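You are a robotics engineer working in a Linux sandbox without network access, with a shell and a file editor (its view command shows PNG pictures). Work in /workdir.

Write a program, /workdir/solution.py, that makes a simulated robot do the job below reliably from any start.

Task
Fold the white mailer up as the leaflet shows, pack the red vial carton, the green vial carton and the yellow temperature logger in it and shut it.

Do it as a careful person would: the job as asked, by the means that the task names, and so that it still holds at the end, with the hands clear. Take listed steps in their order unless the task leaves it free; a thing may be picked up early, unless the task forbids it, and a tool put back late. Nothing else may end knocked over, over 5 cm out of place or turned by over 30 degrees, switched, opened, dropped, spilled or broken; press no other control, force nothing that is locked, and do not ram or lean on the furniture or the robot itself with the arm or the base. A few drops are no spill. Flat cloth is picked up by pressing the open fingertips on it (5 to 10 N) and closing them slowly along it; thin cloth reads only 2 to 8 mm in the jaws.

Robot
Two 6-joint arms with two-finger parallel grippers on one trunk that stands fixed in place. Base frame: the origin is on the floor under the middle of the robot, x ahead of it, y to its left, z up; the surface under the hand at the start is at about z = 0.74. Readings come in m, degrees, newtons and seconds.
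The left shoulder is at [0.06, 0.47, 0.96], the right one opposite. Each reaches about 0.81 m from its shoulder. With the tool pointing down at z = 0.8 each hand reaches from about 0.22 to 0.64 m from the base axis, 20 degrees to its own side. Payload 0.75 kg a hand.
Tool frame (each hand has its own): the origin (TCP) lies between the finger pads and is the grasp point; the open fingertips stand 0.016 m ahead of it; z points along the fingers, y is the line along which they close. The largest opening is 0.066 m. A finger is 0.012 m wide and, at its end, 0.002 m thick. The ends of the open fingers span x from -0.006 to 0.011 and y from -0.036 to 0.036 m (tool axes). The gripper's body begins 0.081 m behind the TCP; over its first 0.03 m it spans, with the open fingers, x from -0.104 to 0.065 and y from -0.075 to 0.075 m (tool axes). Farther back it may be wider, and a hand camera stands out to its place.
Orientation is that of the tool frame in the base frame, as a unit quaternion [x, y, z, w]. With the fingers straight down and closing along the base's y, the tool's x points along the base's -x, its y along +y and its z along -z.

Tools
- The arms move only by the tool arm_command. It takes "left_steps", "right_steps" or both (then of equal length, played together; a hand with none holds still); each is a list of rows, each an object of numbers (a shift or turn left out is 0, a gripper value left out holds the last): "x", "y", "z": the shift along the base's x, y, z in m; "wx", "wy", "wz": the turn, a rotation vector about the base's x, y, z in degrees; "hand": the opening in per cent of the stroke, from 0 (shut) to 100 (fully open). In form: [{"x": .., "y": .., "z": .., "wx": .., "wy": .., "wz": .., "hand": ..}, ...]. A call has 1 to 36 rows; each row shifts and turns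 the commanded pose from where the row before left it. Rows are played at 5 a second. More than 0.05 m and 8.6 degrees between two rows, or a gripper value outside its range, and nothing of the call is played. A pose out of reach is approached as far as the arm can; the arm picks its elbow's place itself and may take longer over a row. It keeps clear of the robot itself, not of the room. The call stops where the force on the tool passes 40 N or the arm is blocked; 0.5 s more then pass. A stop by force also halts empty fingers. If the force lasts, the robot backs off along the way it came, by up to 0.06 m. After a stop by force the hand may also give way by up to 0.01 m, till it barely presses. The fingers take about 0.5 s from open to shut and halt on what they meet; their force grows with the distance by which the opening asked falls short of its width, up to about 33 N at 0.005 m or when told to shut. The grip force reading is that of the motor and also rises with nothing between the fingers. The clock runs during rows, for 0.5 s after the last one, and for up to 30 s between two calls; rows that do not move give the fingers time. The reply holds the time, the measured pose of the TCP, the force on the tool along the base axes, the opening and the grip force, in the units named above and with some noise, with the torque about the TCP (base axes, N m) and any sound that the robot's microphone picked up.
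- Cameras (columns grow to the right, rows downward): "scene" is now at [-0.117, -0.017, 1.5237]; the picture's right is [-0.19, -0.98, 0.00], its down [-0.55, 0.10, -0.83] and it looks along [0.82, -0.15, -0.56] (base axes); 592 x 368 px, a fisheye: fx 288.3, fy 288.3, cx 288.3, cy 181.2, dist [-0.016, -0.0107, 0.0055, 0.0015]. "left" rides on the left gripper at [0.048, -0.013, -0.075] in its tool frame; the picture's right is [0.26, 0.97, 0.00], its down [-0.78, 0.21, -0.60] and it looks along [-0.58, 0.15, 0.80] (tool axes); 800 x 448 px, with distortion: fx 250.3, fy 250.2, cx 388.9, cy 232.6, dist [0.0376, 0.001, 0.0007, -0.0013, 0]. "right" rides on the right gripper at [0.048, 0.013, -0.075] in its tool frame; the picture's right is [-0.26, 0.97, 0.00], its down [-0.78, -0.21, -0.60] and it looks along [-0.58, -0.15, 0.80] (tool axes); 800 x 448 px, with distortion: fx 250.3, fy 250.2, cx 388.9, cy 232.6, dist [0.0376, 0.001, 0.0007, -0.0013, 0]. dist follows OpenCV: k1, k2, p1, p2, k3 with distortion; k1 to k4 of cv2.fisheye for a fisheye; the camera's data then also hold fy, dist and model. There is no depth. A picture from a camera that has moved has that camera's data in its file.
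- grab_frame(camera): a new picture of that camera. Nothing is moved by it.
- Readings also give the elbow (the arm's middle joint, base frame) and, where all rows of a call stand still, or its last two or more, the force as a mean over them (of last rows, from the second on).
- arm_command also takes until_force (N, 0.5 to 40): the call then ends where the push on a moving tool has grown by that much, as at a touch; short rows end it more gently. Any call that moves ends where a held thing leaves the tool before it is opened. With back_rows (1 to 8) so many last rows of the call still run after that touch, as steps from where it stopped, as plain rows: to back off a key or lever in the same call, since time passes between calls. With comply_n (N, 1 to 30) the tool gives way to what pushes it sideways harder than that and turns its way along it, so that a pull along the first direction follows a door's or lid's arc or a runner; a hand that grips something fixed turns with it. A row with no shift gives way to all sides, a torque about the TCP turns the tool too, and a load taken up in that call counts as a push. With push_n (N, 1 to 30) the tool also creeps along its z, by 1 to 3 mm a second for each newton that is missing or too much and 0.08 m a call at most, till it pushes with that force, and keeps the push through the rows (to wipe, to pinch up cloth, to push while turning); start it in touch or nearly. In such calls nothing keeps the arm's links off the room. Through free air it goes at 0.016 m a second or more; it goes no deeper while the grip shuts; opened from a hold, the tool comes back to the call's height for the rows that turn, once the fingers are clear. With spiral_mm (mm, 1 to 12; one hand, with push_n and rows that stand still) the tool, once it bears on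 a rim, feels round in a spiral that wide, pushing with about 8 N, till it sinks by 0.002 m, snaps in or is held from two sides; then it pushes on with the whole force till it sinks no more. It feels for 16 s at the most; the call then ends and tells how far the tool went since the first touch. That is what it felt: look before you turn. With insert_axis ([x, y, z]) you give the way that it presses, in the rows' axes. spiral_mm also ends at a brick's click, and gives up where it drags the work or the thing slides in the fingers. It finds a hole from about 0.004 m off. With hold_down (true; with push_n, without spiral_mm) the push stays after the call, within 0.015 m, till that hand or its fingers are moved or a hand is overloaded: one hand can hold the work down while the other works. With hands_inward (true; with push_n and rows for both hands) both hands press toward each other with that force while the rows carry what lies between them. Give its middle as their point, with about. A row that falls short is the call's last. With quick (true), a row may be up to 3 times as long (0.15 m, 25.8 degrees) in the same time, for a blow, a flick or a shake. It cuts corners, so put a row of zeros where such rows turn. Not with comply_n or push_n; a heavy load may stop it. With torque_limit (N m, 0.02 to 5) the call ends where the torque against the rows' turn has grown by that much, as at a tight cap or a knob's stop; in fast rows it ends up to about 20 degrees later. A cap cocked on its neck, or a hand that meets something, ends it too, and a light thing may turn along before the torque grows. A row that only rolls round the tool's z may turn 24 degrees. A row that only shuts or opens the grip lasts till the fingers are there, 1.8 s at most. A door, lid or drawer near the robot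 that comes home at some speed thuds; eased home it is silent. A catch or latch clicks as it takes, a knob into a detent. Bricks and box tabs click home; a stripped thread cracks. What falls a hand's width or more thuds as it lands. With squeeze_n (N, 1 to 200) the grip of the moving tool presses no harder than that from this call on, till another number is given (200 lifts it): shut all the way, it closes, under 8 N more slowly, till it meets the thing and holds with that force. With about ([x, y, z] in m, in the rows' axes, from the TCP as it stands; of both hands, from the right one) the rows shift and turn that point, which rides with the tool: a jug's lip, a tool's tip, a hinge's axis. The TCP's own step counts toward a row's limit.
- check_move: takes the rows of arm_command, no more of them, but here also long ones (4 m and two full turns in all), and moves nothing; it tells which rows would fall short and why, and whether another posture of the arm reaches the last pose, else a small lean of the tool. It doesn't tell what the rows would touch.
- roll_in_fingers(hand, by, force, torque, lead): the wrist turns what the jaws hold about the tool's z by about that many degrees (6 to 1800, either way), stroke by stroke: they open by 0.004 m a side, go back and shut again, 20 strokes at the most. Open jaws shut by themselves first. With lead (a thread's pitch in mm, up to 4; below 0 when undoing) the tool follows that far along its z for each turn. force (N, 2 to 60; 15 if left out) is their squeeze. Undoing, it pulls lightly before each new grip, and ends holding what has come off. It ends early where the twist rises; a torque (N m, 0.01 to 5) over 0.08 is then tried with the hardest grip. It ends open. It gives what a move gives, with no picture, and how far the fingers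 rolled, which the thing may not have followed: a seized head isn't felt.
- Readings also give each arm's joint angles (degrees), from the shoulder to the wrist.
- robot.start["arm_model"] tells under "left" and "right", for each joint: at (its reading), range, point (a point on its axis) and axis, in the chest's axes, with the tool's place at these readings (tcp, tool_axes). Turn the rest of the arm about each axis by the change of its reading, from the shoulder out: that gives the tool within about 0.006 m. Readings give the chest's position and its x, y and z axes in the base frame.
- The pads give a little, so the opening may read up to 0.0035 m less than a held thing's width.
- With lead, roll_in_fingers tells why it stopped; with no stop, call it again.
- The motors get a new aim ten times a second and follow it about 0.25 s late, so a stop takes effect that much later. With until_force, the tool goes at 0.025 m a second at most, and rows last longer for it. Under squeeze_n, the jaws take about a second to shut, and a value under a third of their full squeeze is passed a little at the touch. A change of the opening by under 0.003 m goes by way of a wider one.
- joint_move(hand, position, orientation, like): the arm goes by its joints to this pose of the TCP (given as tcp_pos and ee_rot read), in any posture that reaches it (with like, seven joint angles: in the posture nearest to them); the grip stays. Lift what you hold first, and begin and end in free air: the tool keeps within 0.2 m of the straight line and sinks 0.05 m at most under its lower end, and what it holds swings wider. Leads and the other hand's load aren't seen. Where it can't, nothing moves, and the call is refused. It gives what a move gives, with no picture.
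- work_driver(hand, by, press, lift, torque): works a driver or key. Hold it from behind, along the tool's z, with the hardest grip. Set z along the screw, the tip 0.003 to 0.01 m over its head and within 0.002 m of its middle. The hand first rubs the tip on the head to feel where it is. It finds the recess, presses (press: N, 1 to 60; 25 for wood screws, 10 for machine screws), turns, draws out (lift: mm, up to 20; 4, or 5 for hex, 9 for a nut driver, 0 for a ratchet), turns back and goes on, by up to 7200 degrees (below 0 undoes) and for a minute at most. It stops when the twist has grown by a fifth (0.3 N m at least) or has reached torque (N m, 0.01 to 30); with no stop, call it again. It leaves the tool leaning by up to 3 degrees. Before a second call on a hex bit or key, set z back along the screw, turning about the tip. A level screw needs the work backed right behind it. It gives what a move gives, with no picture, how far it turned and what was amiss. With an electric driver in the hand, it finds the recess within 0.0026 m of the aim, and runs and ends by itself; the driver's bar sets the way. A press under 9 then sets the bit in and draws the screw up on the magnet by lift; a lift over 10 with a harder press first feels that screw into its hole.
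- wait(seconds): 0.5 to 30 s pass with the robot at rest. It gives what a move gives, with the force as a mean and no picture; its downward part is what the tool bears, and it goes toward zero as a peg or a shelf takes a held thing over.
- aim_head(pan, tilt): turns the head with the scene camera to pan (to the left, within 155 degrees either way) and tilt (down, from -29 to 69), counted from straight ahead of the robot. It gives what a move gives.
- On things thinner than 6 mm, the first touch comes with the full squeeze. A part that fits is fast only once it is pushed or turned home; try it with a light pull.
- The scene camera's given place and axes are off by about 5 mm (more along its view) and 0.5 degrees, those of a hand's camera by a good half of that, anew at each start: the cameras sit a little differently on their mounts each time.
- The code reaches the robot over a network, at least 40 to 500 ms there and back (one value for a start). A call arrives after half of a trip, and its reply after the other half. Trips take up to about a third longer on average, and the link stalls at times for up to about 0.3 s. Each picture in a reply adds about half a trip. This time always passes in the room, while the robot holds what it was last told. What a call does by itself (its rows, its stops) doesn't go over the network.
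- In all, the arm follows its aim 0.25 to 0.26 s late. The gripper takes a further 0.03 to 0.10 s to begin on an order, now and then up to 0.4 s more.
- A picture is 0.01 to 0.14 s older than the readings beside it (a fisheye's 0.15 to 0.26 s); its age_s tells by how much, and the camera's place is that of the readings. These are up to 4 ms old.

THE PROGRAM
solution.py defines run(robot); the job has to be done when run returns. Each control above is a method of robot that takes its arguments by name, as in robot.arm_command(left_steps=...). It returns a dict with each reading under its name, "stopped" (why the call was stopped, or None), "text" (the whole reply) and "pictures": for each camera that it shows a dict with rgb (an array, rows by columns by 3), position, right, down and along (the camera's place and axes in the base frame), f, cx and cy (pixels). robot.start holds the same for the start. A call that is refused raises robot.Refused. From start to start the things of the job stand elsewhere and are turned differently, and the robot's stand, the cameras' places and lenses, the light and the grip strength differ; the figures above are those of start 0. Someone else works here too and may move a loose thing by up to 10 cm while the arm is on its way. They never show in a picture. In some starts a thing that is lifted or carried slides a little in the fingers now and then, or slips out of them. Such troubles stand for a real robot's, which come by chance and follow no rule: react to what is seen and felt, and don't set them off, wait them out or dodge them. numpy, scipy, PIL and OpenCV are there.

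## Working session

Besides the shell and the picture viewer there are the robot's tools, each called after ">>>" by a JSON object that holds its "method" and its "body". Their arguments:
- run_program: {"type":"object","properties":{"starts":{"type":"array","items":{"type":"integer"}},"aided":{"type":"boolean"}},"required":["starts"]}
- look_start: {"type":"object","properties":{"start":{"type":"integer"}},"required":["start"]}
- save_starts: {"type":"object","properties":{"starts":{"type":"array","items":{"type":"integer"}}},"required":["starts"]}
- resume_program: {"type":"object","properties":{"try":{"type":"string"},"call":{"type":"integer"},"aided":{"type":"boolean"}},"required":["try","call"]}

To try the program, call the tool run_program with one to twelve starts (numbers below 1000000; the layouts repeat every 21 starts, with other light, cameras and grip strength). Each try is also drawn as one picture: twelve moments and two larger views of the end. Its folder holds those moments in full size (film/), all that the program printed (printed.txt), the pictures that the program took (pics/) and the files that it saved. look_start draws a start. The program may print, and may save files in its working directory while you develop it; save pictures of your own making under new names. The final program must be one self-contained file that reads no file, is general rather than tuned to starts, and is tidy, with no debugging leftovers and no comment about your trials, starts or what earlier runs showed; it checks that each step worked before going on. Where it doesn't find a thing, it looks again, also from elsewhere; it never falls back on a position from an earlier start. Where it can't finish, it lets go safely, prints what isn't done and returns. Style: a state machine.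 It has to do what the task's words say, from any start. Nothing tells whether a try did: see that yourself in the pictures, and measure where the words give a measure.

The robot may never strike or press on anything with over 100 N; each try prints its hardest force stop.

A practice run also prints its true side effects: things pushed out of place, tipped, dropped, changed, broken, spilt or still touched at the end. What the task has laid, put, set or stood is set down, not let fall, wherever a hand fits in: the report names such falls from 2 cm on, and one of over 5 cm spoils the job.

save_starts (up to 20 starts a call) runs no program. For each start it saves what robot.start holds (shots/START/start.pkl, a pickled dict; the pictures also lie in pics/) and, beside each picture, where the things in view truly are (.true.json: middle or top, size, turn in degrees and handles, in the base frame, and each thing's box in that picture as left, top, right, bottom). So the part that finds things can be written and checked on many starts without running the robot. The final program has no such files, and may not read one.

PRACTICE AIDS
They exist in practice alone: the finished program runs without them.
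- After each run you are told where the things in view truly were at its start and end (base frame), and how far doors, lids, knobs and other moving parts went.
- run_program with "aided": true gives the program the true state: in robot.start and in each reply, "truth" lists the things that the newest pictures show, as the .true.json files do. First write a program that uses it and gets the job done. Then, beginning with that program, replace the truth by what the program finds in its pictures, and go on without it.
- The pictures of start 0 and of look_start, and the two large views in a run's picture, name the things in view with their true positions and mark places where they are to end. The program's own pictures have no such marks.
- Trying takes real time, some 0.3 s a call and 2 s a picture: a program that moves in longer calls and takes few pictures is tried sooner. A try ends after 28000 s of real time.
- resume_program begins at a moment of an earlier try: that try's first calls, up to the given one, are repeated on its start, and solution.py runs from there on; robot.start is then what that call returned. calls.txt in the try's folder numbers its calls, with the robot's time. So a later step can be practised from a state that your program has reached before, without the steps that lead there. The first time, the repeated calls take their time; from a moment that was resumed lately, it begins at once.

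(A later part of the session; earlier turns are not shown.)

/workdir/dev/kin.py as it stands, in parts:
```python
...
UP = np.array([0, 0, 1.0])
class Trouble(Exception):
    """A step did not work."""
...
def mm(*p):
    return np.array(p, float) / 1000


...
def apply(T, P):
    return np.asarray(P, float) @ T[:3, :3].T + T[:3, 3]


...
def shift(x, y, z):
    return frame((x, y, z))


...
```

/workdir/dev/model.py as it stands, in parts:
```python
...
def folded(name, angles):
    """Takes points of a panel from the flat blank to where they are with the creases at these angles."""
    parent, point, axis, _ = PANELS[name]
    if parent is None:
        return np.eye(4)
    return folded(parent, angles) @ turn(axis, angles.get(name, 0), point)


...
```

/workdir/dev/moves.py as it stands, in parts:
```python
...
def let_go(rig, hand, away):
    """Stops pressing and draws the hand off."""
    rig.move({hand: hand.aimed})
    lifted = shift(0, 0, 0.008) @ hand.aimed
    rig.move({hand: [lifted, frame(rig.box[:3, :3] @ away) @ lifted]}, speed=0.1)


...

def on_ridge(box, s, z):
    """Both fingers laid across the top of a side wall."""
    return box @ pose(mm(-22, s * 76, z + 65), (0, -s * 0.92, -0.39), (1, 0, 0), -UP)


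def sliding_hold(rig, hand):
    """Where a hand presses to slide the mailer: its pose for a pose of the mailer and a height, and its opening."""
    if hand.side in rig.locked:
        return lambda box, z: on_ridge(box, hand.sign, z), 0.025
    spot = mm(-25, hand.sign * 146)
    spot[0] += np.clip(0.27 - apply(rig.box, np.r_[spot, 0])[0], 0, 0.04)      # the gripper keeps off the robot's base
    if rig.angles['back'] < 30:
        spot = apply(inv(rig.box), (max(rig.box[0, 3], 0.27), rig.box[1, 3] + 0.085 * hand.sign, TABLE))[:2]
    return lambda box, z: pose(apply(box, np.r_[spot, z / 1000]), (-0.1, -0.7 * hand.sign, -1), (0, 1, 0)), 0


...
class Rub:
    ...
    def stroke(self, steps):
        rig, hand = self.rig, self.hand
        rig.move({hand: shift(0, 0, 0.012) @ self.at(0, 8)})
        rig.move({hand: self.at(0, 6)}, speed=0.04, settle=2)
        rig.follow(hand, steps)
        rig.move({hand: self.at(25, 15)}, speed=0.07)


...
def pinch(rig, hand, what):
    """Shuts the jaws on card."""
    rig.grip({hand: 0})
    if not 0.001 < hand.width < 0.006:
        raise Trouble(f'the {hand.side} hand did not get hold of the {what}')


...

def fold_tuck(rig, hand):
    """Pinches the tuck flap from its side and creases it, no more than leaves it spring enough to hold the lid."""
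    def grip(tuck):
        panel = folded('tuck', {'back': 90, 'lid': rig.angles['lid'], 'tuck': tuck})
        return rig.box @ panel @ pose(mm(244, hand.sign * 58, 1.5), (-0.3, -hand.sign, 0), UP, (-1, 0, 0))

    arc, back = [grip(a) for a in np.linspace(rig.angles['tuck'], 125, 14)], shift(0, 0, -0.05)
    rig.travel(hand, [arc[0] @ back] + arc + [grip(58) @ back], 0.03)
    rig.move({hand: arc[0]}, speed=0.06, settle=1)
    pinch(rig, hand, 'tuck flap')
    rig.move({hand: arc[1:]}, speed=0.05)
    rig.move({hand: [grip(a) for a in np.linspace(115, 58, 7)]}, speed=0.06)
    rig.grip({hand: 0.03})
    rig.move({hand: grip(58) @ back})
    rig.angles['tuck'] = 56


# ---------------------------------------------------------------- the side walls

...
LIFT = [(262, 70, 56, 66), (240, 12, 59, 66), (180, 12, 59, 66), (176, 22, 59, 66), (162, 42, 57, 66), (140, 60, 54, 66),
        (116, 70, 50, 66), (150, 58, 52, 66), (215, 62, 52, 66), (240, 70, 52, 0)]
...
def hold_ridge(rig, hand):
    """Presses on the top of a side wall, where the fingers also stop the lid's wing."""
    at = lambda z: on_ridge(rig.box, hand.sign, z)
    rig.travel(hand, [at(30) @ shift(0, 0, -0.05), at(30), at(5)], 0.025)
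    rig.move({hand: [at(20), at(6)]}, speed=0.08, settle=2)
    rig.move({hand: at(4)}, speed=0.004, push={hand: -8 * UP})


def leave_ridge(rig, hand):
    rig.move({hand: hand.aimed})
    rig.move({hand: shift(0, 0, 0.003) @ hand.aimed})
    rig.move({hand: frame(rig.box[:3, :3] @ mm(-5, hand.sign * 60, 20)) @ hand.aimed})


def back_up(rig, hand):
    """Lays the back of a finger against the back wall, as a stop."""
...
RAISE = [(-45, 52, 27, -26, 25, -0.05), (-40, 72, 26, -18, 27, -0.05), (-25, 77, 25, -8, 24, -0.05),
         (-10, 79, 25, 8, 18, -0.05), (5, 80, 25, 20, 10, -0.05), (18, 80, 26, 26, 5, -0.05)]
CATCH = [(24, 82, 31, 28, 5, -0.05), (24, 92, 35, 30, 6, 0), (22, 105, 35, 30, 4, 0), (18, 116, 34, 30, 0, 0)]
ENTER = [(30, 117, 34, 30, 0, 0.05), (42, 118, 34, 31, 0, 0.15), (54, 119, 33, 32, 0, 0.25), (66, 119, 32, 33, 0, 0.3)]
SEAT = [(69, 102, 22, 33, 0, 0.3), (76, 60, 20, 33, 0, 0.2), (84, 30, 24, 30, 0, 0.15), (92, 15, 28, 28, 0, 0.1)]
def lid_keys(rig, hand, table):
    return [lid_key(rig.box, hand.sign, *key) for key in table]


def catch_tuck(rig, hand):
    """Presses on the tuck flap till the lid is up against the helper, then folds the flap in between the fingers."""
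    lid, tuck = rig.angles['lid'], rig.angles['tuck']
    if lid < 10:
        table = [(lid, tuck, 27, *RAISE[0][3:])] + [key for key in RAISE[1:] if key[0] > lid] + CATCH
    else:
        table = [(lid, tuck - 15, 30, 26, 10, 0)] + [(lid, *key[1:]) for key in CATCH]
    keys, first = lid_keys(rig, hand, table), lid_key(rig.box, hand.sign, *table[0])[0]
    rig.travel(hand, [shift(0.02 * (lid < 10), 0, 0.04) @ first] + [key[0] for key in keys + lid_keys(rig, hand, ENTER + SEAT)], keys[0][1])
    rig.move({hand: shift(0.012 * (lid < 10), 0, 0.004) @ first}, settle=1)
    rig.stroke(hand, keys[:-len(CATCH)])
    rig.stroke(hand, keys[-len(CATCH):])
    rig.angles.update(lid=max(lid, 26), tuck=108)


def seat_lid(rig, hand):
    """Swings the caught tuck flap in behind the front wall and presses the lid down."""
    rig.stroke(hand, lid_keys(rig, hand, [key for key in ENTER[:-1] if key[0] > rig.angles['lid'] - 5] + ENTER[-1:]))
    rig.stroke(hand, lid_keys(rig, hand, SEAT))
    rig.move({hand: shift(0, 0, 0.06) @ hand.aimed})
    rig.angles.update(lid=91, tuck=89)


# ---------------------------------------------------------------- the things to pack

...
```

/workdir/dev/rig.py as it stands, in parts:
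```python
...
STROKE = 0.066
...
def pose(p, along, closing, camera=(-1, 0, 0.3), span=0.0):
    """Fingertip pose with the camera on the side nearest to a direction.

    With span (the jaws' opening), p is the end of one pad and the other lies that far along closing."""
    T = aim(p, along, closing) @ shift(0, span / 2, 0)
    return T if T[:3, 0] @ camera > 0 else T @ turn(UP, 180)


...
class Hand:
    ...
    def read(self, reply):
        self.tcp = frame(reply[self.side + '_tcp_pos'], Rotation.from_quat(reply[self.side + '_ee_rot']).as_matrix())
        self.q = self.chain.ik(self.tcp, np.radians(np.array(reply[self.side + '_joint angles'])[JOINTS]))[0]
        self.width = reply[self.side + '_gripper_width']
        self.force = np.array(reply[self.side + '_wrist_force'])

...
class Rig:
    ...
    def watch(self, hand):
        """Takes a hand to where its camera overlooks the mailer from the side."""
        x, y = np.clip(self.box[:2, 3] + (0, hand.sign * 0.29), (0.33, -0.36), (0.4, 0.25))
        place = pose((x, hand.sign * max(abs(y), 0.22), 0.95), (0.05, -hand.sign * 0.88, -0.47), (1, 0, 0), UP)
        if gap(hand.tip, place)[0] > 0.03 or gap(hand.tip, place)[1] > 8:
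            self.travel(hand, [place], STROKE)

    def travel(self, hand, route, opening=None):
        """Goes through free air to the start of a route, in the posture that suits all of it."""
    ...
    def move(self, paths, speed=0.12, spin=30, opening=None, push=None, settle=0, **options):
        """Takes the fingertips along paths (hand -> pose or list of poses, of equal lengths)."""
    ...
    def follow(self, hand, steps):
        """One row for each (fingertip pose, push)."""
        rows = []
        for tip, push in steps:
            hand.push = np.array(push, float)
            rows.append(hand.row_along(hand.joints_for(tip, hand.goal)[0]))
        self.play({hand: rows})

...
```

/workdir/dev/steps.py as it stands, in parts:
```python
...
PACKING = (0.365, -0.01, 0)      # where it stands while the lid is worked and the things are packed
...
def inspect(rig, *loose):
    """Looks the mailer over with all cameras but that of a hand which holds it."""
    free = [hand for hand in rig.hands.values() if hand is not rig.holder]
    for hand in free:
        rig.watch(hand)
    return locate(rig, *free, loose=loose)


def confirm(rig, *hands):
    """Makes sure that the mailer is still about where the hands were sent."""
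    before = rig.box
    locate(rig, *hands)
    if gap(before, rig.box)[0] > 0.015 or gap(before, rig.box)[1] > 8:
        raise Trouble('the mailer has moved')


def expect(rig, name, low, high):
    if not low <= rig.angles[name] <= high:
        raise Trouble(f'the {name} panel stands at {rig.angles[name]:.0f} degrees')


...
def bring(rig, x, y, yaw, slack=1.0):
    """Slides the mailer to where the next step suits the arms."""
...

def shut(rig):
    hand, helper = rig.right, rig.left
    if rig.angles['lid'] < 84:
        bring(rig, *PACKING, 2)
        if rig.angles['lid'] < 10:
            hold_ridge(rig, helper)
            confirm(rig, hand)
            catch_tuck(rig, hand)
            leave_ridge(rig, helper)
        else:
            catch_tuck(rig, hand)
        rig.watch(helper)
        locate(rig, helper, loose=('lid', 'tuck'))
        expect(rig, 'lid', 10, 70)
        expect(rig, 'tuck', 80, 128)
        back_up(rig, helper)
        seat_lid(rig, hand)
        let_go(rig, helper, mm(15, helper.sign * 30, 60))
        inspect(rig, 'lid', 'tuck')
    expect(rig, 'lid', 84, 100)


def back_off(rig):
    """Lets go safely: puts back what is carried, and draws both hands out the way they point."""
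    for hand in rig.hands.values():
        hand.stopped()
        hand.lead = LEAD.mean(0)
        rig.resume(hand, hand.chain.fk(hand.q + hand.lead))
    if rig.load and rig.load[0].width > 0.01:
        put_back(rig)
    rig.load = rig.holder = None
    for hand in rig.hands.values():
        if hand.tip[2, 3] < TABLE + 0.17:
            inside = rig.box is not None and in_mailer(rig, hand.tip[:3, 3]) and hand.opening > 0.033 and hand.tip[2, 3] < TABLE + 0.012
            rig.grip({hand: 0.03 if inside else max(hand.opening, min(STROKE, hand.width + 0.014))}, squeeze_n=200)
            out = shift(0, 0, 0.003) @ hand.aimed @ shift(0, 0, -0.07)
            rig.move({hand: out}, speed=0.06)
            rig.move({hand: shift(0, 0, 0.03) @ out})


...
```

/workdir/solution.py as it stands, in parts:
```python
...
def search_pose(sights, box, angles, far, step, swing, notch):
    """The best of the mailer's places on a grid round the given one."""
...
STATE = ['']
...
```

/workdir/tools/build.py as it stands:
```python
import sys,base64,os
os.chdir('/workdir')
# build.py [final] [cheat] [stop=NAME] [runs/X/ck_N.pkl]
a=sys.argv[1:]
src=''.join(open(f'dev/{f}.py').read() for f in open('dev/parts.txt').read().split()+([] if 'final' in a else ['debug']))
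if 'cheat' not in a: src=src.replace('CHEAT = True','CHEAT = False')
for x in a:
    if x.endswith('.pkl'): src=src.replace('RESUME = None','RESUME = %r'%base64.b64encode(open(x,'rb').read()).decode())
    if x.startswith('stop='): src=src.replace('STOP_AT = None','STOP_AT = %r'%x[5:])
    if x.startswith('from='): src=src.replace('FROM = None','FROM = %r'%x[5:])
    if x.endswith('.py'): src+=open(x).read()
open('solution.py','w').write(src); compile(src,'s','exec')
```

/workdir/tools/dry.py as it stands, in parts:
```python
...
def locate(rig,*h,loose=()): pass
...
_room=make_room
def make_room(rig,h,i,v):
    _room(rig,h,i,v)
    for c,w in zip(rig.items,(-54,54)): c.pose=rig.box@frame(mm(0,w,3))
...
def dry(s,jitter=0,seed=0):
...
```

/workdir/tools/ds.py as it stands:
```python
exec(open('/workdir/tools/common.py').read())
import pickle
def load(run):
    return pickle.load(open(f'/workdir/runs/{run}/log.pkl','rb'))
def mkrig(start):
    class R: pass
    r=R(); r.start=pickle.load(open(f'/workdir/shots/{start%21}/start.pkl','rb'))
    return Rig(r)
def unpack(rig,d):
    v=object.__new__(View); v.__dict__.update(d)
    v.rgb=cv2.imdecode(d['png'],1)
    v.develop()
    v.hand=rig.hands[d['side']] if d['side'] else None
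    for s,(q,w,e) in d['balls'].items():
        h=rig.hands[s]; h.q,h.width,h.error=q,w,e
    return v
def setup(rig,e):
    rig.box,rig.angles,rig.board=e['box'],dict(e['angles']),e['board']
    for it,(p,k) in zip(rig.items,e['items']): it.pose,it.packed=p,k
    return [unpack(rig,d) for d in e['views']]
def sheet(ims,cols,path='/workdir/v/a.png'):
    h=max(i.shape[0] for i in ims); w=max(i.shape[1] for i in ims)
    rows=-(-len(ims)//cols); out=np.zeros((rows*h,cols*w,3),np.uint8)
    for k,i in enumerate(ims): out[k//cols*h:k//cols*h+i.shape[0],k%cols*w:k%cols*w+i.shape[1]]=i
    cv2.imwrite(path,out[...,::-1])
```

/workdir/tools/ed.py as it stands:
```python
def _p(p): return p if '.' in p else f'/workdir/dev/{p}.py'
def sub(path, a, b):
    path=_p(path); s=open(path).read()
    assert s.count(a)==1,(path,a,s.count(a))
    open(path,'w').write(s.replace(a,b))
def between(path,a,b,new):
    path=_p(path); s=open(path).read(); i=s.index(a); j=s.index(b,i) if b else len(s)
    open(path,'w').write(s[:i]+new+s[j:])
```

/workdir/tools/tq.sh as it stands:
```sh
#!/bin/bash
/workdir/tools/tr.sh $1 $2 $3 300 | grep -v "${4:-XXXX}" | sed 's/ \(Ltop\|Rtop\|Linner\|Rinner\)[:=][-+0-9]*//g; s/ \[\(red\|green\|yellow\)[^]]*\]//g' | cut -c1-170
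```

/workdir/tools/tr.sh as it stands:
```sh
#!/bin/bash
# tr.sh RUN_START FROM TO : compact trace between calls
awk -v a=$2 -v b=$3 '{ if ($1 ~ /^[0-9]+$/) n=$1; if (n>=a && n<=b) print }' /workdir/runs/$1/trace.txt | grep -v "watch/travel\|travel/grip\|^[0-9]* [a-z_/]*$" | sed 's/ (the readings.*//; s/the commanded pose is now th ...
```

```bash
cd /workdir; python3 - <<'E'
exec(open('/workdir/tools/ed.py').read())
between('moves','def on_ridge','def sliding_hold','''def on_ridge(rig, box, s, z):
    """Both fingers laid across the top of a side wall; in front of the lid's wing, if that has come down."""
    u = -22 if rig.angles['lid'] < 10 else -38
    return box @ pose(mm(u, s * 76, z + 65), (0, -s * 0.92, -0.39), (1, 0, 0), -UP)


''')
sub('moves','on_ridge(box, hand.sign, z), 0.025','on_ridge(rig, box, hand.sign, z), 0.025')
sub('moves','on_ridge(rig.box, hand.sign, z)','on_ridge(rig, rig.box, hand.sign, z)')
between('moves','def fold_tuck','# ---------------------------------------------------------------- the side walls','''def lead_tuck(rig, hand, far, rest):
    """Pinches the tuck flap from its side, and takes the lid and the flap to far angles and back to where they rest."""
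    def grip(lid, tuck):
        panel = folded('tuck', {'back': 90, 'lid': lid, 'tuck': tuck})
        return rig.box @ panel @ pose(mm(244, hand.sign * 58, 1.5), (-0.3, -hand.sign, 0), UP, (-1, 0, 0))

    out = [grip(*angles) for angles in np.linspace((rig.angles['lid'], rig.angles['tuck']), far, 14)]
    home, back = [grip(*angles) for angles in np.linspace(far, rest, 8)[1:]], shift(0, 0, -0.05)
    rig.travel(hand, [out[0] @ back] + out + home + [home[-1] @ back], 0.03)
    rig.move({hand: out[0]}, speed=0.06, settle=1)
    pinch(rig, hand, 'tuck flap')
    rig.move({hand: out[1:]}, speed=0.05)
    rig.move({hand: home}, speed=0.06)
    rig.grip({hand: 0.03})
    rig.move({hand: home[-1] @ back})
    rig.angles['lid'], rig.angles['tuck'] = rest


''')
between('moves','def seat_lid','# ---------------------------------------------------------------- the things to pack','''def off_lid(tip):
    """The way on which the fingers leave the lid: out to the side, in case it springs up again."""
    return [shift(0, 0, 0.02) @ tip, shift(0, 0, 0.02) @ tip @ shift(0, 0, -0.14)]


def seat_lid(rig, hand):
    """Swings the caught tuck flap in behind the front wall and presses the lid down."""
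    rig.stroke(hand, lid_keys(rig, hand, [key for key in ENTER[:-1] if key[0] > rig.angles['lid'] - 5] + ENTER[-1:]))
    rig.stroke(hand, lid_keys(rig, hand, SEAT))
    short = (hand.tip - hand.aimed)[2, 3]
    rig.move({hand: off_lid(shift(0, 0, max(0, short)) @ hand.aimed)})
    rig.angles.update({'lid': 91, 'tuck': 89} if short < 0.012 else {'lid': 65, 'tuck': 105})


def press_lid(rig, hand):
    """Presses home a lid whose tuck flap is behind the front wall."""
    def on(lid, off=0):
        p = apply(folded('lid', {'back': 90, 'lid': lid}), mm(205, 0, -off))
        return rig.box @ pose(p, (0, -hand.sign * 0.825, -0.565), (1, 0, 0), (0, hand.sign, 0))

    angles = np.linspace(rig.angles['lid'], 92, 10)
    rig.travel(hand, [on(angles[0], 45), on(angles[0]), on(92)] + off_lid(on(92)), 0)
    rig.move({hand: on(angles[0], 8)}, speed=0.06, settle=1)
    rig.follow(hand, [(on(lid), -3 * UP) for lid in angles])
    rig.move({hand: off_lid(hand.tip)})
    rig.angles.update(lid=91, tuck=89)


''')
sub('moves',"""    rig.travel(hand, [shift(0.02 * (lid < 10), 0, 0.04) @ first] + [key[0] for key in keys + lid_keys(rig, hand, ENTER + SEAT)], keys[0][1])
    rig.move({hand: shift(0.012 * (lid < 10), 0, 0.004) @ first}, settle=1)
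""","XXX")
between('moves','def catch_tuck','    rig.stroke(hand, keys[:-len(CATCH)])','''def catch_tuck(rig, hand):
    """Presses on the tuck flap till the lid is up against the helper, then folds the flap in between the fingers."""
    lid, tuck = rig.angles['lid'], rig.angles['tuck']
    keys = lid_keys(rig, hand, [(lid, tuck, *RAISE[0][2:])] + [key for key in RAISE[1:] if key[0] > lid] + CATCH)
    tips = [key[0] for key in keys + lid_keys(rig, hand, ENTER + SEAT)]
    rig.travel(hand, [shift(0.02, 0, 0.04) @ tips[0]] + tips + off_lid(tips[-1]), keys[0][1])
    rig.move({hand: shift(0.012, 0, 0.004) @ tips[0]}, settle=1)
''')
sub('moves',"rig.angles.update(lid=max(lid, 26), tuck=108)","rig.angles.update(lid=26, tuck=108)")
sub('steps',"        fold_tuck(rig, hand)\n","        lead_tuck(rig, hand, (rig.angles['lid'], 125), (rig.angles['lid'], 58))      # spring is left to hold the lid\n")
between('steps','def shut(rig)','def back_off','''def reopen_lid(rig, hand, helper):
    """Bends a lid that has sprung out again back to where its tuck flap can be caught."""
    hold_ridge(rig, helper)
    confirm(rig, hand)
    lead_tuck(rig, hand, (-72, rig.angles['tuck']), (-36, rig.angles['tuck']))
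    leave_ridge(rig, helper)
    inspect(rig, 'lid', 'tuck')
    expect(rig, 'lid', -65, -10)


def shut(rig):
    hand, helper = rig.right, rig.left
    if rig.angles['lid'] < 57:
        bring(rig, *PACKING, 2)
        if rig.angles['lid'] > -10:
            reopen_lid(rig, hand, helper)
        hold_ridge(rig, helper)
        confirm(rig, hand)
        catch_tuck(rig, hand)
        leave_ridge(rig, helper)
        rig.watch(helper)
        locate(rig, helper, loose=('lid', 'tuck'))
        expect(rig, 'lid', 10, 70)
        expect(rig, 'tuck', 80, 128)
        back_up(rig, helper)
        seat_lid(rig, hand)
        let_go(rig, helper, mm(15, helper.sign * 30, 60))
        inspect(rig, 'lid', 'tuck')
    elif rig.angles['lid'] < 86:
        press_lid(rig, hand)
        inspect(rig, 'lid', 'tuck')
    expect(rig, 'lid', 86, 100)


''')
E
cat tools/dry.py; grep -h "lid=[89][0-9] tuck" runs/089_start*/trace.txt | grep "^  #" | cut -c1-150; sed -n 1,20p dev/track.py >/dev/null; grep -n "^def " dev/track.py
```

```text
exec(open('/workdir/tools/ds.py').read())
import collections, time
BEN=np.array([(0.28,0.44,0.5),(0.95,1.2,0.90)])
REC=collections.defaultdict(lambda:9.0); CUR=['']; COUNT=[0]
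def where():
    f,names=sys._getframe(2),[]
    while f:
        if f.f_code.co_name not in ('play','move','stroke','follow','command','jump','go','work','run','<module>','rec','dry','settle','grip'): names.append(f.f_code.co_name)
        f=f.f_back
    return '/'.join(names[:2][::-1])
def rec(rig,h,q):
    c,r=h.balls(q); w=where()
    out={'bench':(np.linalg.norm(c-np.clip(c,*BEN),axis=1)-r).min(),'deck':(np.linalg.norm(c-np.clip(c,*DECK),axis=1)-r).min(),'wall':(c[:,1]+0.615-r).min()}
    pts=[i.points() for i in rig.items if i.pose is not None and not i.packed and not (getattr(rig,'target',None) is i)]
    if pts: out['item']=(cKDTree(np.vstack(pts)).query(c)[0]-r).min()
    for k,v in out.items():
        key=(k,CUR[0],w,h.side[0]); REC[key]=min(REC[key],v)
def setq(h,q): h.q=h.goal=q; h.tcp=h.command=h.chain.fk(q)
def jump(rig,h,q,halvings=3):
    COUNT[0]+=1
    for p in np.linspace(h.q,q,12): rec(rig,h,p)
    setq(h,q); h.lead=0*q; h.push=np.zeros(3)
GOALS=collections.defaultdict(list); _row_to=Hand.row_to
def row_to(h,goal,lead): GOALS[h].append(goal); return _row_to(h,goal,lead)
Hand.row_to=row_to
def play(rig,rows,**o):
    COUNT[0]+=1
    for h in rows:
        for q in GOALS.pop(h,[]): rec(rig,h,q)
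        setq(h,h.goal); h.width=max(h.opening,0.002)
    rig.heard='click'
Rig.jump,Rig.play=jump,play
Rig.look=lambda rig,h=None:None
def locate(rig,*h,loose=()): pass
def notice(rig,i,v): return True
def sight_item(rig,i,h): return True
def check_load(rig): pass
def place_across(rig,i,v): return 1000*apply(inv(rig.box),i.pose[:3,3])[1] if in_mailer(rig,i.pose[:3,3]) else None
_carry,_rub=carry,rub_side
def carry(rig,h,i,way,*a,**k):
    rig.target=i; _carry(rig,h,i,way,*a,**k); rig.target=None
    if not in_mailer(rig,i.pose[:3,3]): CARR.append(f'{i.name[0]}>{i.pose[0,3]:.2f},{i.pose[1,3]:.2f},{yaw_of(i.pose):.0f}')
_room=make_room
def make_room(rig,h,i,v):
    _room(rig,h,i,v)
    for c,w in zip(rig.items,(-54,54)): c.pose=rig.box@frame(mm(0,w,3))
def rub_side(rig,h): _rub(rig,h); rig.angles[h.side+' outer']=8
CARR=[]
def dry(s,jitter=0,seed=0):
    rig=mkrig(s); T={}
    R=np.random.default_rng(seed)
    for c in ('scene','left','right'):
        t=json.load(open(f'/workdir/shots/{s%21}/pics/000_{c}.true.json')); t=t if isinstance(t,list) else t['things']
        T.update({x['name']:x for x in t})
    M=T['white mailer']; rig.box=on_table(*M['centre'][:2],M['yaw']+90); rig.board=0.64
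    if abs(yaw_of(rig.box))>90: rig.box=rig.box@turn(UP,180)
    for i in rig.items: i.pose=on_table(*(T[i.name]['centre'][:2]+R.uniform(-1,1,2)*jitter),T[i.name]['yaw']+(jitter>0)*R.uniform(-90,90))
    for h in rig.hands.values():
        h.error=R.normal(0,1,len(ERROR_SIGMA))*ERROR_SIGMA*0.7
        setq(h,h.joints_for(aim(np.maximum(rig.box[:3,3],(0.3,-1,0))+(0,h.sign*0.22,0.14),(0,-h.sign*0.5,-1),(0,1,0)),h.q)[0])
    CARR.clear(); COUNT[0]=0
    for name,step,*a in states(rig)[1:]:
        CUR[0]=name
        try: step(rig,*a)
        except Trouble as t:
            import traceback; print(s,'TROUBLE',name,t,[(f.name,f.lineno) for f in traceback.extract_tb(t.__traceback__)][1:],[(i.pose[:2,3],round(yaw_of(i.pose))) for i in rig.items],[np.degrees(h.q).round() for h in rig.hands.values()]); break
    return rig
if __name__=='__main__':
    starts=range(21) if sys.argv[1]=='all' else [int(x) for x in sys.argv[1].split(',')]
    jit=float(sys.argv[2]) if len(sys.argv)>2 else 0
    ALL={}
    for s in starts:
        REC.clear(); t=time.time(); dry(s,jit,s)
        print(s,f'{time.time()-t:.0f}s',COUNT[0],' '.join(CARR),flush=True)
        for k,v in REC.items():
            if v<ALL.get(k,(9,))[0]: ALL[k]=(v,s)
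    for k,(v,s) in sorted(ALL.items()):
        if v<{'deck':-0.012,'bench':0.002}.get(k[0],0.008): print(k,f'{v*1e3:.0f} @{s}')
  #69 q0.82 box 356,-9,4 moved -12,-2,-0 lid=81 tuck=86 ERR 4,-1,-0.2 lid:+16 Rtop:-12 Rinner:+13 tuck:-20 Ltop:-11 Linner:+11
  #66 q0.89 box 367,-22,-0 moved -1,-4,-0 lid=85 tuck=82 ERR 4,4,0.8 Ltop:-9 Linner:+9 Rtop:-12 lid:-6 Rinner:+13 Lwing:+8
  #59 q0.92 box 361,-16,-0 moved -1,-5,-1 lid=85 tuck=81 ERR 6,1,0.6 lid:-8 Rinner:+9 Ltop:-14 Linner:+15 Rtop:-8
  #68 q0.87 box 369,-14,1 moved -0,-3,1 lid=92 tuck=90 ERR 2,2,0.5 Linner:+14 Ltop:-13 Rwing:+13 Rtop:-6 Rinner:+6 Lwing:+14
  #72 q0.93 box 371,-3,-1 moved -3,-4,1 lid=85 tuck=82 ERR -5,2,0.5 Lwing:+4 Linner:+14 Ltop:-13 lid:-6 Rtop:-9 Rinner:+10
  #69 q0.75 box 374,-6,1 moved -2,-1,0 lid=91 tuck=69 ERR 0,2,0.5 Rtop:-13 Rinner:+14 Linner:+14 Ltop:-13 Lwing:+9
  #75 q0.88 box 364,-18,3 moved -0,-9,-1 lid=86 tuck=81 ERR -3,-1,0.1 tuck:-7 lid:-5 Rtop:-37 Rinner:-35 Rwing:+14 Ltop:-14 Linner:+14
  #65 q0.91 box 365,-14,-1 moved -0,-2,-0 lid=86 tuck=81 ERR 5,0,0.0 Linner:+14 Ltop:-14 Rinner:+5 lid:-5 tuck:-8
  #65 q0.00 box 371,-10,-3 moved 0,0,0 lid=91 tuck=89 ERR -181,165,3.2 Linner:+13 Ltop:-12 Rtop:-7 Rinner:+7 lid:+61 tuck:+25
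  #66 q0.00 box 371,-10,-3 moved 0,0,0 lid=91 tuck=89 Louter=88 Lwing=90 Router=89 Rwing=91 ERR -181,165,3.2 Linner:+13 Ltop:-12 Rinner:+7 lid:+61 tuc
  #67 q0.00 box 371,-10,-3 moved 0,0,0 lid=91 tuck=89 Louter=88 Lwing=90 Router=89 Rwing=91 ERR -181,165,3.2 Linner:+13 Ltop:-12 Rinner:+7 lid:+61 tuc
  #68 q0.00 box 371,-10,-3 moved 0,0,0 lid=91 tuck=89 Louter=88 Lwing=90 Router=89 Rwing=91 ERR -181,165,3.2 Linner:+13 Ltop:-12 Rinner:+7 lid:+61 tuc
  #69 q0.00 box 371,-10,-3 moved 0,0,0 lid=91 tuck=89 Louter=88 Lwing=90 Router=89 Rwing=91 ERR -181,165,3.2 Linner:+13 Ltop:-12 Rinner:+7 lid:+61 tuc
5:def panel_rims():
24:def panel_bounds():
35:def carried_by(name):
46:def panel_poses(box, angles):
53:def depths(poses, eye, points):
137:def lay_all(sights, box, angles):
144:def search_pose(sights, box, angles, far, step, swing, notch):
155:def search_angle(sights, box, angles, name):
170:def refine(sights, box, angles, loose, free):
203:def agreement(sights, box, angles):
210:def track(rig, views, loose):
232:def free_creases(rig):
240:def find_board(view, box):
253:def coloured(view, item, label=True):
282:def fit_item(item, view, patch, z=TABLE):
300:def notice(rig, item, view):
308:def sight_item(rig, item, hand):
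326:def in_mailer(rig, point):
330:def place_across(rig, item, view):
```

```bash
cd /workdir; sed -n 137,238p dev/track.py
```

```text
def lay_all(sights, box, angles):
    poses = panel_poses(box, angles)
    for sight in sights:
        sight.lay(poses, angles)
    return poses


def search_pose(sights, box, angles, far, step, swing, notch):
    """The best of the mailer's places on a grid round the given one."""
    lay_all(sights, box, angles)
    shifts, turns = np.arange(-far, far + 1e-6, step), np.arange(-swing, swing + 1e-6, notch)
    trials = np.stack(np.meshgrid(shifts, shifts, turns), -1).reshape(-1, 3)
    places = np.array([turn(UP, a) for a in turns])[np.searchsorted(turns, trials[:, 2])]
    places[:, :2, 3] = trials[:, :2]
    score = sum(sight.score(box @ places @ inv(box), step / 0.002, 1 + len(sight.px) // 150) for sight in sights)
    return box @ places[np.argmax(score - 2 * ((trials / (far, far, swing)) ** 2).sum(1))]


def search_angle(sights, box, angles, name):
    """The angles with the best one for a crease; for a side flap also with the best of the shapes that it takes."""
    def merit(trial):
        poses = lay_all(sights, box, trial)
        low = min(apply(T, GRIDS[panel])[:, 2].min() for T, panel in zip(poses, PANELS))
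        change = max(abs(trial[crease] - angles[crease]) for crease in CREASES)
        return sum(sight.score(span=2) for sight in sights) - 2 * min(1, change / 30) - 50 * (low < TABLE - 0.006)

    side, kind = name.split()[0], name.split()[-1]
    shapes = [{side + ' top': top, side + ' inner': inner} for top, inner in CURLS if kind == 'outer'
              if abs(top + inner - angles[side + ' top'] - angles[side + ' inner']) > 12]
    swing = np.arange(SWING[kind][0], SWING[kind][1] + 1, 4.0)
    return max([angles] + [{**angles, **shape, name: angle} for shape in [{}] + shapes for angle in swing], key=merit)


def refine(sights, box, angles, loose, free):
    """Lays the model's edges on the pictures' by least squares over pose, angles and small errors of the cameras."""
    size = 3 + len(CREASES)
    sigma = np.r_[0.01, 0.01, 0.1, np.radians([10 if name in loose else 2.5 if name in free else 0.01 for name in CREASES]),
                  np.concatenate([sight.sigma for sight in sights])]
    x, start, first = np.zeros(len(sigma)), box, angles
    for reach in (5, 4, 3, 2, 2):
        poses = lay_all(sights, box, angles)
        axes = np.array([T[:3, :3] @ PANELS[name][2] for T, name in zip(poses[1:], CREASES)])
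        hinges = np.array([apply(T, PANELS[name][1]) for T, name in zip(poses[1:], CREASES)])
        rows, wanted, weights = [], [], []
        for i, sight in enumerate(sights):
            view, P = sight.view, sight.points
            G = np.stack([((view.project(P + d) - sight.px) * sight.normal).sum(1) / 1e-4 for d in np.eye(3) * 1e-4], 1)
            J = np.zeros((len(P), len(x)))
            J[:, :2], J[:, 2] = G[:, :2], np.cross(P - box[:3, 3], G)[:, 2]
            J[:, 3:size] = (np.cross(P[:, None] - hinges, G[:, None]) * axes).sum(2) * CARRIED[sight.panel]
            J[:, size + 7 * i:size + 7 * i + 7] = np.c_[-G, -np.cross(P - view.pose[:3, 3], G), sight.free]
            offset, weight = sight.offsets(reach)
            offset -= sight.free * x[size + 7 * i + 6]      # blur makes light card look a little larger
            rows.append(J), wanted.append(offset), weights.append(weight)
        J, wanted, weights, change = np.vstack(rows), np.concatenate(wanted), np.concatenate(weights), 0 * x
        for scale in (reach, reach / 2, reach / 3, reach / 3):
            w = 0.5 * weights / (1 + ((wanted - J @ change) / scale) ** 2) ** 2
            change = np.linalg.solve(J.T @ (J * w[:, None]) + np.diag(sigma ** -2.0), J.T @ (w * wanted) - x / sigma ** 2)
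        x = x + change
        box = on_table(*(start[:2, 3] + x[:2]), yaw_of(start) + np.degrees(x[2]))
        angles = {name: first[name] + turned for name, turned in zip(CREASES, np.degrees(x[3:size]))}
        for sight, d in zip(sights, x[size:].reshape(-1, 7)):
            sight.view.pose = nudged(sight.told, d[:6])
    return box, angles


def agreement(sights, box, angles):
    """The share of the mailer's outline that the pictures show where the model has it."""
    lay_all(sights, box, angles)
    found = np.concatenate([(s.contrast(s.px, s.normal, s.free, 1.5 * s.blur) > 0.5)[s.free] for s in sights])
    return found.sum() / (len(found) + 10)


def track(rig, views, loose):
    """Updates the mailer's pose and angles from pictures; the loose creases may have turned by any amount."""
    for wide in (False, True):
        sights = [Sight(rig, view) for view in views]
        box, angles = rig.box, dict(rig.angles)
        if wide:
            box = search_pose(sights[:1], box, angles, 0.12, 0.008, 40, 5)
        box = search_pose(sights, box, angles, 0.016, 0.004, 12, 2)
        for name in loose:
            angles = search_angle(sights, box, angles, name)
        box, angles = refine(sights, box, angles, loose, free_creases(rig))
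        share = agreement(sights, box, angles)
        rig.sights = sights
        for sight in sights:
            sight.view.pose = sight.told
        if share > (0.55 if wide else 0.7):
            rig.box, rig.angles = box, angles
            return share
        loose = [*loose, *free_creases(rig)]
    raise Trouble('the mailer is not where and how it should be')


def free_creases(rig):
    """The creases that no locked side wall holds."""
    held = [f'{side} {name}' for side in rig.locked for name in ('front ear', 'back ear', 'top', 'inner')]
    return [name for name in CREASES if name not in held + ['front', 'back'] * bool(held)]


# ---------------------------------------------------------------- finding the other things
```

```bash
cd /workdir; python3 - <<'E'
exec(open('/workdir/tools/ed.py').read())
sub('track','for wide in (False, True):','for wide in (0, 0.12, 0.25):')
sub('track','box = search_pose(sights[:1], box, angles, 0.12, 0.008, 40, 5)','box = search_pose(sights[:1], box, angles, wide, 0.005 + wide / 40, 40, 5)')
sub('moves',"""    rig.move({hand: off_lid(hand.tip)})
    rig.angles.update(lid=91, tuck=89)
""","""    if (hand.tip - hand.aimed)[2, 3] > 0.01:
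        raise Trouble('the lid does not go down')
    rig.move({hand: off_lid(hand.aimed)})
    rig.angles.update(lid=91, tuck=89)
""")
sub('steps',"""    elif rig.angles['lid'] < 86:
        press_lid(rig, hand)
        inspect(rig, 'lid', 'tuck')
    expect(rig, 'lid', 86, 100)
""","""        expect(rig, 'lid', 57, 100)
    press_lid(rig, hand)
    inspect(rig, 'lid', 'tuck')
    expect(rig, 'lid', 80, 100)
""")
s=open('tools/dry.py').read().replace("def make_room(rig,h,i,v):\n    _room(rig,h,i,v)","def make_room(rig,h,v):\n    _room(rig,h,v)").replace("    return rig\nif __name__","""    try:
        CUR[0]='again'; rig.angles.update(lid=30,tuck=66); shut(rig)
    except Trouble as t:
        import traceback; print(s,'TROUBLE again',t,[(f.name,f.lineno) for f in traceback.extract_tb(t.__traceback__)][1:])
    return rig
if __name__""")
open('tools/dry.py','w').write(s)
E
python3 tools/build.py; (python3 tools/dry.py 0,1,2,3,4,5,6,7,8,9,10 > v/d1.txt 2>&1 & python3 tools/dry.py 11,12,13,14,15,16,17,18,19,20 > v/d2.txt 2>&1; wait); cat v/d1.txt v/d2.txt | cut -c1-260
```

```text
0 28s 578 r>0.28,0.33,90 g>0.52,0.33,90 y>0.35,-0.47,0
1 24s 574 r>0.28,0.33,90 g>0.53,0.31,0 y>0.28,-0.40,90
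2 24s 573 r>0.28,0.33,90 g>0.53,0.31,0 y>0.40,-0.47,0
3 21s 573 r>0.28,0.33,90 g>0.52,0.33,90 y>0.28,-0.40,90
4 20s 575 r>0.28,0.33,90 g>0.52,0.33,90 y>0.28,-0.40,90
5 19s 555 r>0.26,0.31,0 g>0.53,0.31,0
6 19s 553 r>0.26,0.31,0 g>0.53,0.31,0
7 20s 572 r>0.26,0.31,0 g>0.53,0.31,0 y>0.26,-0.40,0
8 20s 579 r>0.53,0.33,90 g>0.28,0.33,90 y>0.52,-0.40,90
9 20s 576 r>0.28,0.33,90 g>0.52,0.33,90 y>0.52,-0.40,90
10 20s 576 r>0.26,0.31,0 g>0.52,0.33,90 y>0.43,-0.47,0
('item', 'back wall', 'bring/slide', 'l') 0 @7
('item', 'back wall', 'pick_up/descend', 'l') 2 @8
11 27s 557 g>0.28,0.33,90 y>0.52,-0.40,90
12 25s 578 r>0.28,0.33,90 g>0.52,0.33,90 y>0.40,-0.47,0
13 24s 572 r>0.26,0.31,0 g>0.52,0.33,90 y>0.46,-0.47,0
14 20s 559 r>0.28,0.33,90 g>0.52,0.33,90
15 22s 575 r>0.52,0.33,90 g>0.58,0.33,90 y>0.34,-0.47,0
16 19s 568 r>0.26,0.31,0 g>0.53,0.31,0 y>0.26,-0.40,0
17 20s 574 r>0.26,0.31,0 g>0.52,0.33,90 y>0.28,-0.40,90
18 20s 577 r>0.26,0.31,0 g>0.52,0.33,90 y>0.26,-0.40,0
19 20s 573 r>0.28,0.33,90 g>0.52,0.33,90 y>0.43,-0.47,0
20 20s 573 r>0.26,0.31,0 g>0.52,0.33,90 y>0.44,-0.47,0
('item', 'back wall', 'pick_up/descend', 'l') 7 @19
('item', 'red carton', 'pick_up/descend', 'l') 7 @15
```

```bash
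cd /workdir
cp -r dev old/dev96; cat > t/provoke.py <<'E'

_seat, ONCE = seat_lid, []
def seat_lid(rig, hand):
    if ONCE: return _seat(rig, hand)
    ONCE.append(1)
    rig.stroke(hand, lid_keys(rig, hand, ENTER[:2]))
    rig.grip({hand: STROKE})
    rig.move({hand: off_lid(hand.aimed)})
    rig.angles.update(lid=65, tuck=105)
E
python3 tools/build.py runs/089_start20/ck_827.pkl t/provoke.py
```

```text
(no output)
```

>>> {"method": "resume_program", "body": {"try": "089_start20", "call": 827, "aided": true}}

```text
start 20: the program ran to its end; ended at 1919 s after 433 calls; force stops 2, the hardest at 42 N; side effects: none; picture: runs/096_start20/film.png
truly, at the start (base frame, m): white mailer middle [0.279, -0.088, 0.741], turned -56.0 degrees; red vial carton middle [0.24, 0.24, 0.756], turned -61.0 degrees; white mailer inside top [0.282, -0.086, 0.743], turned -56.0 degrees; green vial carton middle [0.397, 0.252, 0.756], turned -93.0 degrees; yellow temperature logger middle [0.439, -0.444, 0.749], turned -76.0 degrees; white mailer left lid wing middle [0.36, 0.094, 0.741], turned to 0.0 degrees (shut 90.0, open 0.0); white mailer tuck flap middle [0.486, 0.052, 0.741], turned to -0.0 degrees (shut 90.0, open 0.0); white mailer right outer wall middle [0.349, -0.192, 0.741], turned to -0.0 degrees (shut 90.0, open 0.0); white mailer lid middle [0.419, 0.007, 0.741], turned to -0.0 degrees (shut 90.0, open 0.0); white mailer left back ear middle [0.285, 0.053, 0.741], turned to 0.0 degrees (shut 90.0, open 0.0); white mailer right wall top middle [0.368, -0.221, 0.741], turned to 0.0 degrees (shut 90.0, open 0.0); white mailer right back ear middle [0.412, -0.135, 0.741], turned to 0.0 degrees (shut 90.0, open 0.0); white mailer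 right front ear middle [0.273, -0.229, 0.741], turned to -0.0 degrees (shut 90.0, open 0.0); white mailer back wall middle [0.35, -0.04, 0.741], turned to -0.0 degrees (shut 90.0, open 0.0); white mailer front wall middle [0.208, -0.136, 0.741], turned to 0.0 degrees (shut 90.0, open 0.0); white mailer right inner wall middle [0.388, -0.249, 0.741], turned to 0.0 degrees (shut 90.0, open 0.0)
truly, at the end (base frame, m): white mailer middle [0.323, -0.002, 0.741], turned -89.0 degrees; red vial carton middle [0.326, -0.069, 0.759], turned -179.0 degrees; white mailer inside top [0.327, -0.002, 0.743], turned -89.0 degrees; green vial carton middle [0.331, 0.06, 0.759], turned 170.0 degrees; yellow temperature logger middle [0.323, -0.01, 0.752], turned 3.0 degrees; white mailer tuck flap middle [0.333, -0.002, 0.909], turned to 80.5 degrees (shut 90.0, open 0.0); white mailer right lid wing middle [0.347, -0.086, 0.853], turned to 84.1 degrees (shut 90.0, open 0.0); white mailer lid middle [0.368, -0.001, 0.856], turned to 6.9 degrees (shut 90.0, open 0.0); white mailer left lid wing middle [0.344, 0.08, 0.853], turned to 90.5 degrees (shut 90.0, open 0.0); white mailer left back ear middle [0.351, 0.089, 0.771], turned to 89.5 degrees (shut 90.0, open 0.0); white mailer back wall middle [0.376, -0.001, 0.773], turned to 91.2 degrees (shut 90.0, open 0.0); white mailer right wall top middle [0.325, -0.092, 0.804], turned to 93.5 degrees (shut 90.0, open 0.0); white mailer left wall top middle [0.321, 0.088, 0.804], turned to 93.2 degrees (shut 90.0, open 0.0); white mailer left inner wall middle [0.321, 0.084, 0.773], turned to 86.2 degrees (shut 90.0, open 0.0); white mailer left outer wall middle [0.321, 0.092, 0.773], turned to 89.6 degrees (shut 90.0, open 0.0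); white mailer right inner wall middle [0.325, -0.088, 0.773], turned to 85.9 degrees (shut 90.0, open 0.0)
truly, parts that move: white mailer left lid wing turns from 90 (shut) to 0 (open) degrees: 0 at the start, 0 to 107 on the way, 90.5 at the end; white mailer tuck flap turns from 90 (shut) to 0 (open) degrees: -0 at the start, -0 to 136.4 on the way, 80.5 at the end; white mailer right outer wall turns from 90 (shut) to 0 (open) degrees: -0 at the start, -0 to 89.9 on the way, 89.6 at the end; white mailer lid turns from 90 (shut) to 0 (open) degrees: -0 at the start, -75.9 to 43.2 on the way, 6.9 at the end; white mailer left back ear turns from 90 (shut) to 0 (open) degrees: 0 at the start, 0 to 90.5 on the way, 89.5 at the end; white mailer right wall top turns from 90 (shut) to 0 (open) degrees: 0 at the start, 0 to 95.2 on the way, 93.5 at the end; white mailer right back ear turns from 90 (shut) to 0 (open) degrees: 0 at the start, 0 to 89.5 on the way, 89.5 at the end; white mailer right front ear turns from 90 (shut) to 0 (open) degrees: -0 at the start, -0 to 90 on the way, 89.5 at the end
shut: the lid panel stands at 9 degrees
@870 shut: stopped in row 7 (right hand): the arm was blocked
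@935 shut: stopped in row 9 (right hand): the force on the tool passed its limit at 42 N
@1037 shut: stopped in row 7 (right hand): the arm was blocked
@1143 shut: stopped in row 9 (right hand): the force on the tool passed its limit at 40 N
not done: shut
END shut 1260 Lwing=90 tuck=80 Router=90 lid=7 Lbe=90 Rtop=94 Rbe=90 Rfe=90 back=91 front=91 Rinner=86 Rwing=84 Louter=90 Ltop=93 Linner=86 Lfe=90 cpu 58
```

```bash
cd /workdir; tools/tq.sh 096_start20 855 1040 "travel\|watch\|back_off\|bring\|slide\|settle" | head -70
```

```text
855 shut/back_up L 67,24,37 off -1,0,-5 F 6,-2,3 w0.0
858 shut/back_up L 58,25,30 off -2,1,-12 F 18,-11,-9 w0.0
859 shut/seat_lid R -14,12,115 off -2,2,-1 F 7,7,-4 w40.9 [white 373,-11,1,-88,0] lid=43
860 seat_lid/grip R -14,11,114 off -2,1,-2 F 8,7,-6 w65.9 tuck=103
861 shut/seat_lid R -33,-104,213 off -0,1,-2 F 8,9,-3 w65.6 [white 358,-25,1,-92,0] tuck=66 lid=7
862 shut/let_go R -34,-105,213 off -1,-1,-2 F 8,7,-4 w65.6
863 shut/let_go L 75,57,99 off -0,3,-11 F 16,-10,-7 w0.0
  #2 q0.88 box 357,-26,-2 moved -12,-13,-4 lid=9 tuck=62 ERR -2,-1,0.0 tuck:-4
!! the lid panel stands at 9 degrees
== shut @870 t1298
  #3 q0.90 box 356,-26,-2 moved -0,-0,0 lid=8 tuck=64 Louter=88 Lwing=89 Router=91 Rwing=107 ERR -2,-1,0.2 Rwing:+17
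879 reopen_lid/hold_ridge L -23,76,71 off -1,-0,0 F -8,6,9 w24.8 R 22,-276,209 off 0,-0,0 F -2,0,-2 w65.6
882 reopen_lid/hold_ridge L -21,76,70 off 1,-0,1 F -6,3,20 w24.8
  #4 q0.90 box 357,-24,-2 moved 1,2,-0  ERR -2,1,0.2 Rwing:+17
887 reopen_lid/lead_tuck R 19,-58,174 off 0,0,-0 F -7,-6,6 w29.7 Rwing=93
888 pinch/grip R 19,-57,174 off 1,1,-1 F -5,-6,7 w2.0 Rwing=90
889 reopen_lid/lead_tuck R 156,-58,120 off -0,-0,0 F -12,-2,8 w2.0 lid=-71 back=89
890 reopen_lid/lead_tuck R 107,-58,167 off 2,-0,-2 F 11,3,-6 w2.0 lid=-37
891 lead_tuck/grip L -22,73,70 off 1,-1,1 F -1,-1,20 w25.1 R 107,-59,169 off 2,-1,0 F 10,3,-3 w29.6 lid=-31
892 reopen_lid/lead_tuck L -22,73,70 off 1,-1,1 F -0,-0,20 w25.1 R 98,-105,176 off 1,1,-5 F 11,5,-6 w29.6 lid=-27 Rwing=82
893 reopen_lid/leave_ridge L -20,72,71 off 3,-1,2 F -0,-2,4 w25.0
894 reopen_lid/leave_ridge L -21,74,71 off 3,0,-1 F 8,-9,-8 w25.1
895 reopen_lid/leave_ridge L -27,134,90 off 1,0,-2 F 8,-6,-8 w25.0 [white 357,-16,1,-93,0]
  #5 q0.83 box 355,-17,-3 moved -3,7,-0 lid=-27 tuck=66 ERR -2,-1,-0.1 Rwing:+25
907 shut/hold_ridge L -24,76,71 off -2,0,0 F -7,7,9 w24.7
910 shut/hold_ridge L -21,76,71 off 1,0,2 F -6,2,19 w24.7
  #6 q0.83 box 356,-16,-3 moved 1,1,-1  ERR -2,0,-0.1
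916 shut/catch_tuck R 124,8,177 off -0,-0,-3 F 2,1,5 w51.0
918 shut/catch_tuck L -23,74,70 off 1,-0,1 F -4,2,20 w24.8 R 18,5,153 off 1,1,-1 F 11,8,-2 w51.0 tuck=84 lid=20
919 shut/catch_tuck R 13,8,139 off -2,0,-0 F -11,-9,6 w40.9 tuck=118
920 shut/leave_ridge L -23,73,71 off 1,-1,2 F -2,1,6 w25.1
921 shut/leave_ridge L -23,74,71 off 1,-0,-1 F 9,-6,-7 w25.1 R 14,8,140 off -1,0,-0 F -9,-6,6 w40.5 [white 359,-16,1,-93,0]
922 shut/leave_ridge L -29,134,90 off 1,-0,-2 F 8,-4,-9 w25.1 R 14,8,140 off -1,1,0 F -8,-5,4 w40.5 [white 362,-14,1,-93,0] tuck=114
  #7 q0.91 box 360,-15,-3 moved 4,1,1 lid=20 tuck=111 ERR -3,-1,0.1 Rwing:+25
930 shut/back_up L 67,24,37 off -1,-0,-5 F 5,-3,2 w0.0
933 shut/back_up L 57,26,30 off -3,2,-12 F 20,-13,-9 w0.0
934 seat_lid/seat_lid R -18,17,103 off 8,5,17 F 2,0,15 w41.5 [white 335,-6,1,-87,0] tuck=135 lid=30 Rwing=84
<935> seat_lid/seat_lid stopped in row 7 (right hand): the arm was blocked; 
935 seat_lid/seat_lid L 57,25,30 off -3,1,-12 F -7,6,2 w0.0 R -24,12,111 off 27,3,48 F -1,-4,6 w56.1 [white 337,-11,6,-87,4] tuck=109 back=91 Rwing=88
!! stopped in row 7 (right hand): the arm was blocked
== shut @935 t1401
  #8 q0.91 box 320,-24,-5 moved -39,-11,-2 lid=10 tuck=72 Louter=89 Lwing=91 Router=90 Rwing=87 ERR -1,-1,0.1
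  #9 q0.86 box 318,-22,-7 moved -2,1,-2  ERR -1,0,0.1 Lwing:-8 Rwing:-8
  #10 q0.86 box 364,-14,-0 moved -1,-4,-0  ERR -1,-0,0.1
983 reopen_lid/hold_ridge L -23,75,71 off -1,-1,-0 F -9,6,8 w25.5 R -0,-287,200 off 1,-1,3 F 3,0,-6 w65.5 [white 366,-14,1,-90,0]
985 reopen_lid/hold_ridge L -22,75,71 off -0,-1,2 F -8,4,20 w25.7
  #11 q0.91 box 364,-13,0 moved -0,0,0  ERR -2,1,0.1
990 reopen_lid/lead_tuck R 32,-58,176 off -0,-0,1 F -8,-8,7 w29.4 Rwing=109
991 pinch/grip R 33,-58,176 off 1,0,-0 F -7,-8,6 w1.9 Rwing=90
992 reopen_lid/lead_tuck R 152,-58,119 off -1,-0,-1 F -13,-4,6 w1.9 lid=-76
993 reopen_lid/lead_tuck R 105,-59,164 off 3,-1,-3 F 12,3,-6 w1.9 tuck=78 lid=-42
994 lead_tuck/grip R 105,-58,170 off 3,-0,3 F 10,3,-4 w29.5 tuck=75 lid=-36
995 reopen_lid/lead_tuck L -22,74,71 off -0,-1,2 F -4,2,22 w26.2 R 93,-106,173 off -0,0,-6 F 10,5,-7 w30.0 lid=-32 Rwing=70
996 reopen_lid/leave_ridge L -20,74,71 off 1,-2,2 F -3,2,6 w25.5 R 92,-107,173 off -1,-1,-6 F 10,6,-8 w30.0
997 reopen_lid/leave_ridge L -20,75,71 off 1,-1,-1 F 7,-7,-8 w25.6
998 reopen_lid/leave_ridge L -26,136,91 off 1,0,-1 F 8,-5,-8 w25.5 [white 366,-7,1,-91,0]
  #12 q0.87 box 363,-7,-1 moved -1,6,-1 lid=-29 tuck=78 ERR -3,-0,0.1 Rwing:+18
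1010 shut/hold_ridge L -24,76,71 off -2,0,0 F -7,7,8 w25.6
1013 shut/hold_ridge L -22,76,70 off 0,-0,1 F -4,2,20 w25.3
  #13 q0.87 box 364,-5,-1 moved 1,3,-0  ERR -1,1,-0.2
1018 shut/catch_tuck R 124,8,173 off -1,0,-4 F 2,1,4 w54.7
1020 shut/catch_tuck R 18,4,151 off 1,0,-3 F 11,8,-3 w52.0 tuck=91 lid=17
1021 shut/catch_tuck R 12,7,139 off -2,-1,-1 F -9,-7,6 w40.8 tuck=120
1022 shut/leave_ridge L -23,72,71 off 1,-1,2 F -4,2,6 w25.5 R 12,7,139 off -2,-1,-1 F -8,-6,5 w40.8 Lwing=93
1023 shut/leave_ridge L -23,73,71 off 1,-0,-1 F 8,-7,-8 w25.3 R 13,7,139 off -2,-1,-1 F -8,-6,4 w40.8
1024 shut/leave_ridge L -28,132,90 off 1,-1,-2 F 8,-5,-9 w25.3 [white 368,-5,1,-91,0] Lwing=91
  #14 q0.88 box 366,-5,-1 moved 2,-0,-0 lid=20 tuck=116 ERR -2,-1,0.3 Rwing:+18
1032 shut/back_up L 68,25,39 off -0,1,-3 F 5,-3,2 w0.2
1035 shut/back_up L 58,26,30 off -2,2,-12 F 20,-11,-9 w0.2
1036 seat_lid/seat_lid L 58,26,31 off -2,2,-11 F 16,-9,-9 w0.2 R -21,19,108 off 5,7,22 F 1,2,20 w48.1 [white 332,10,1,-87,0] tuck=116 lid=22 Rwing=74
```

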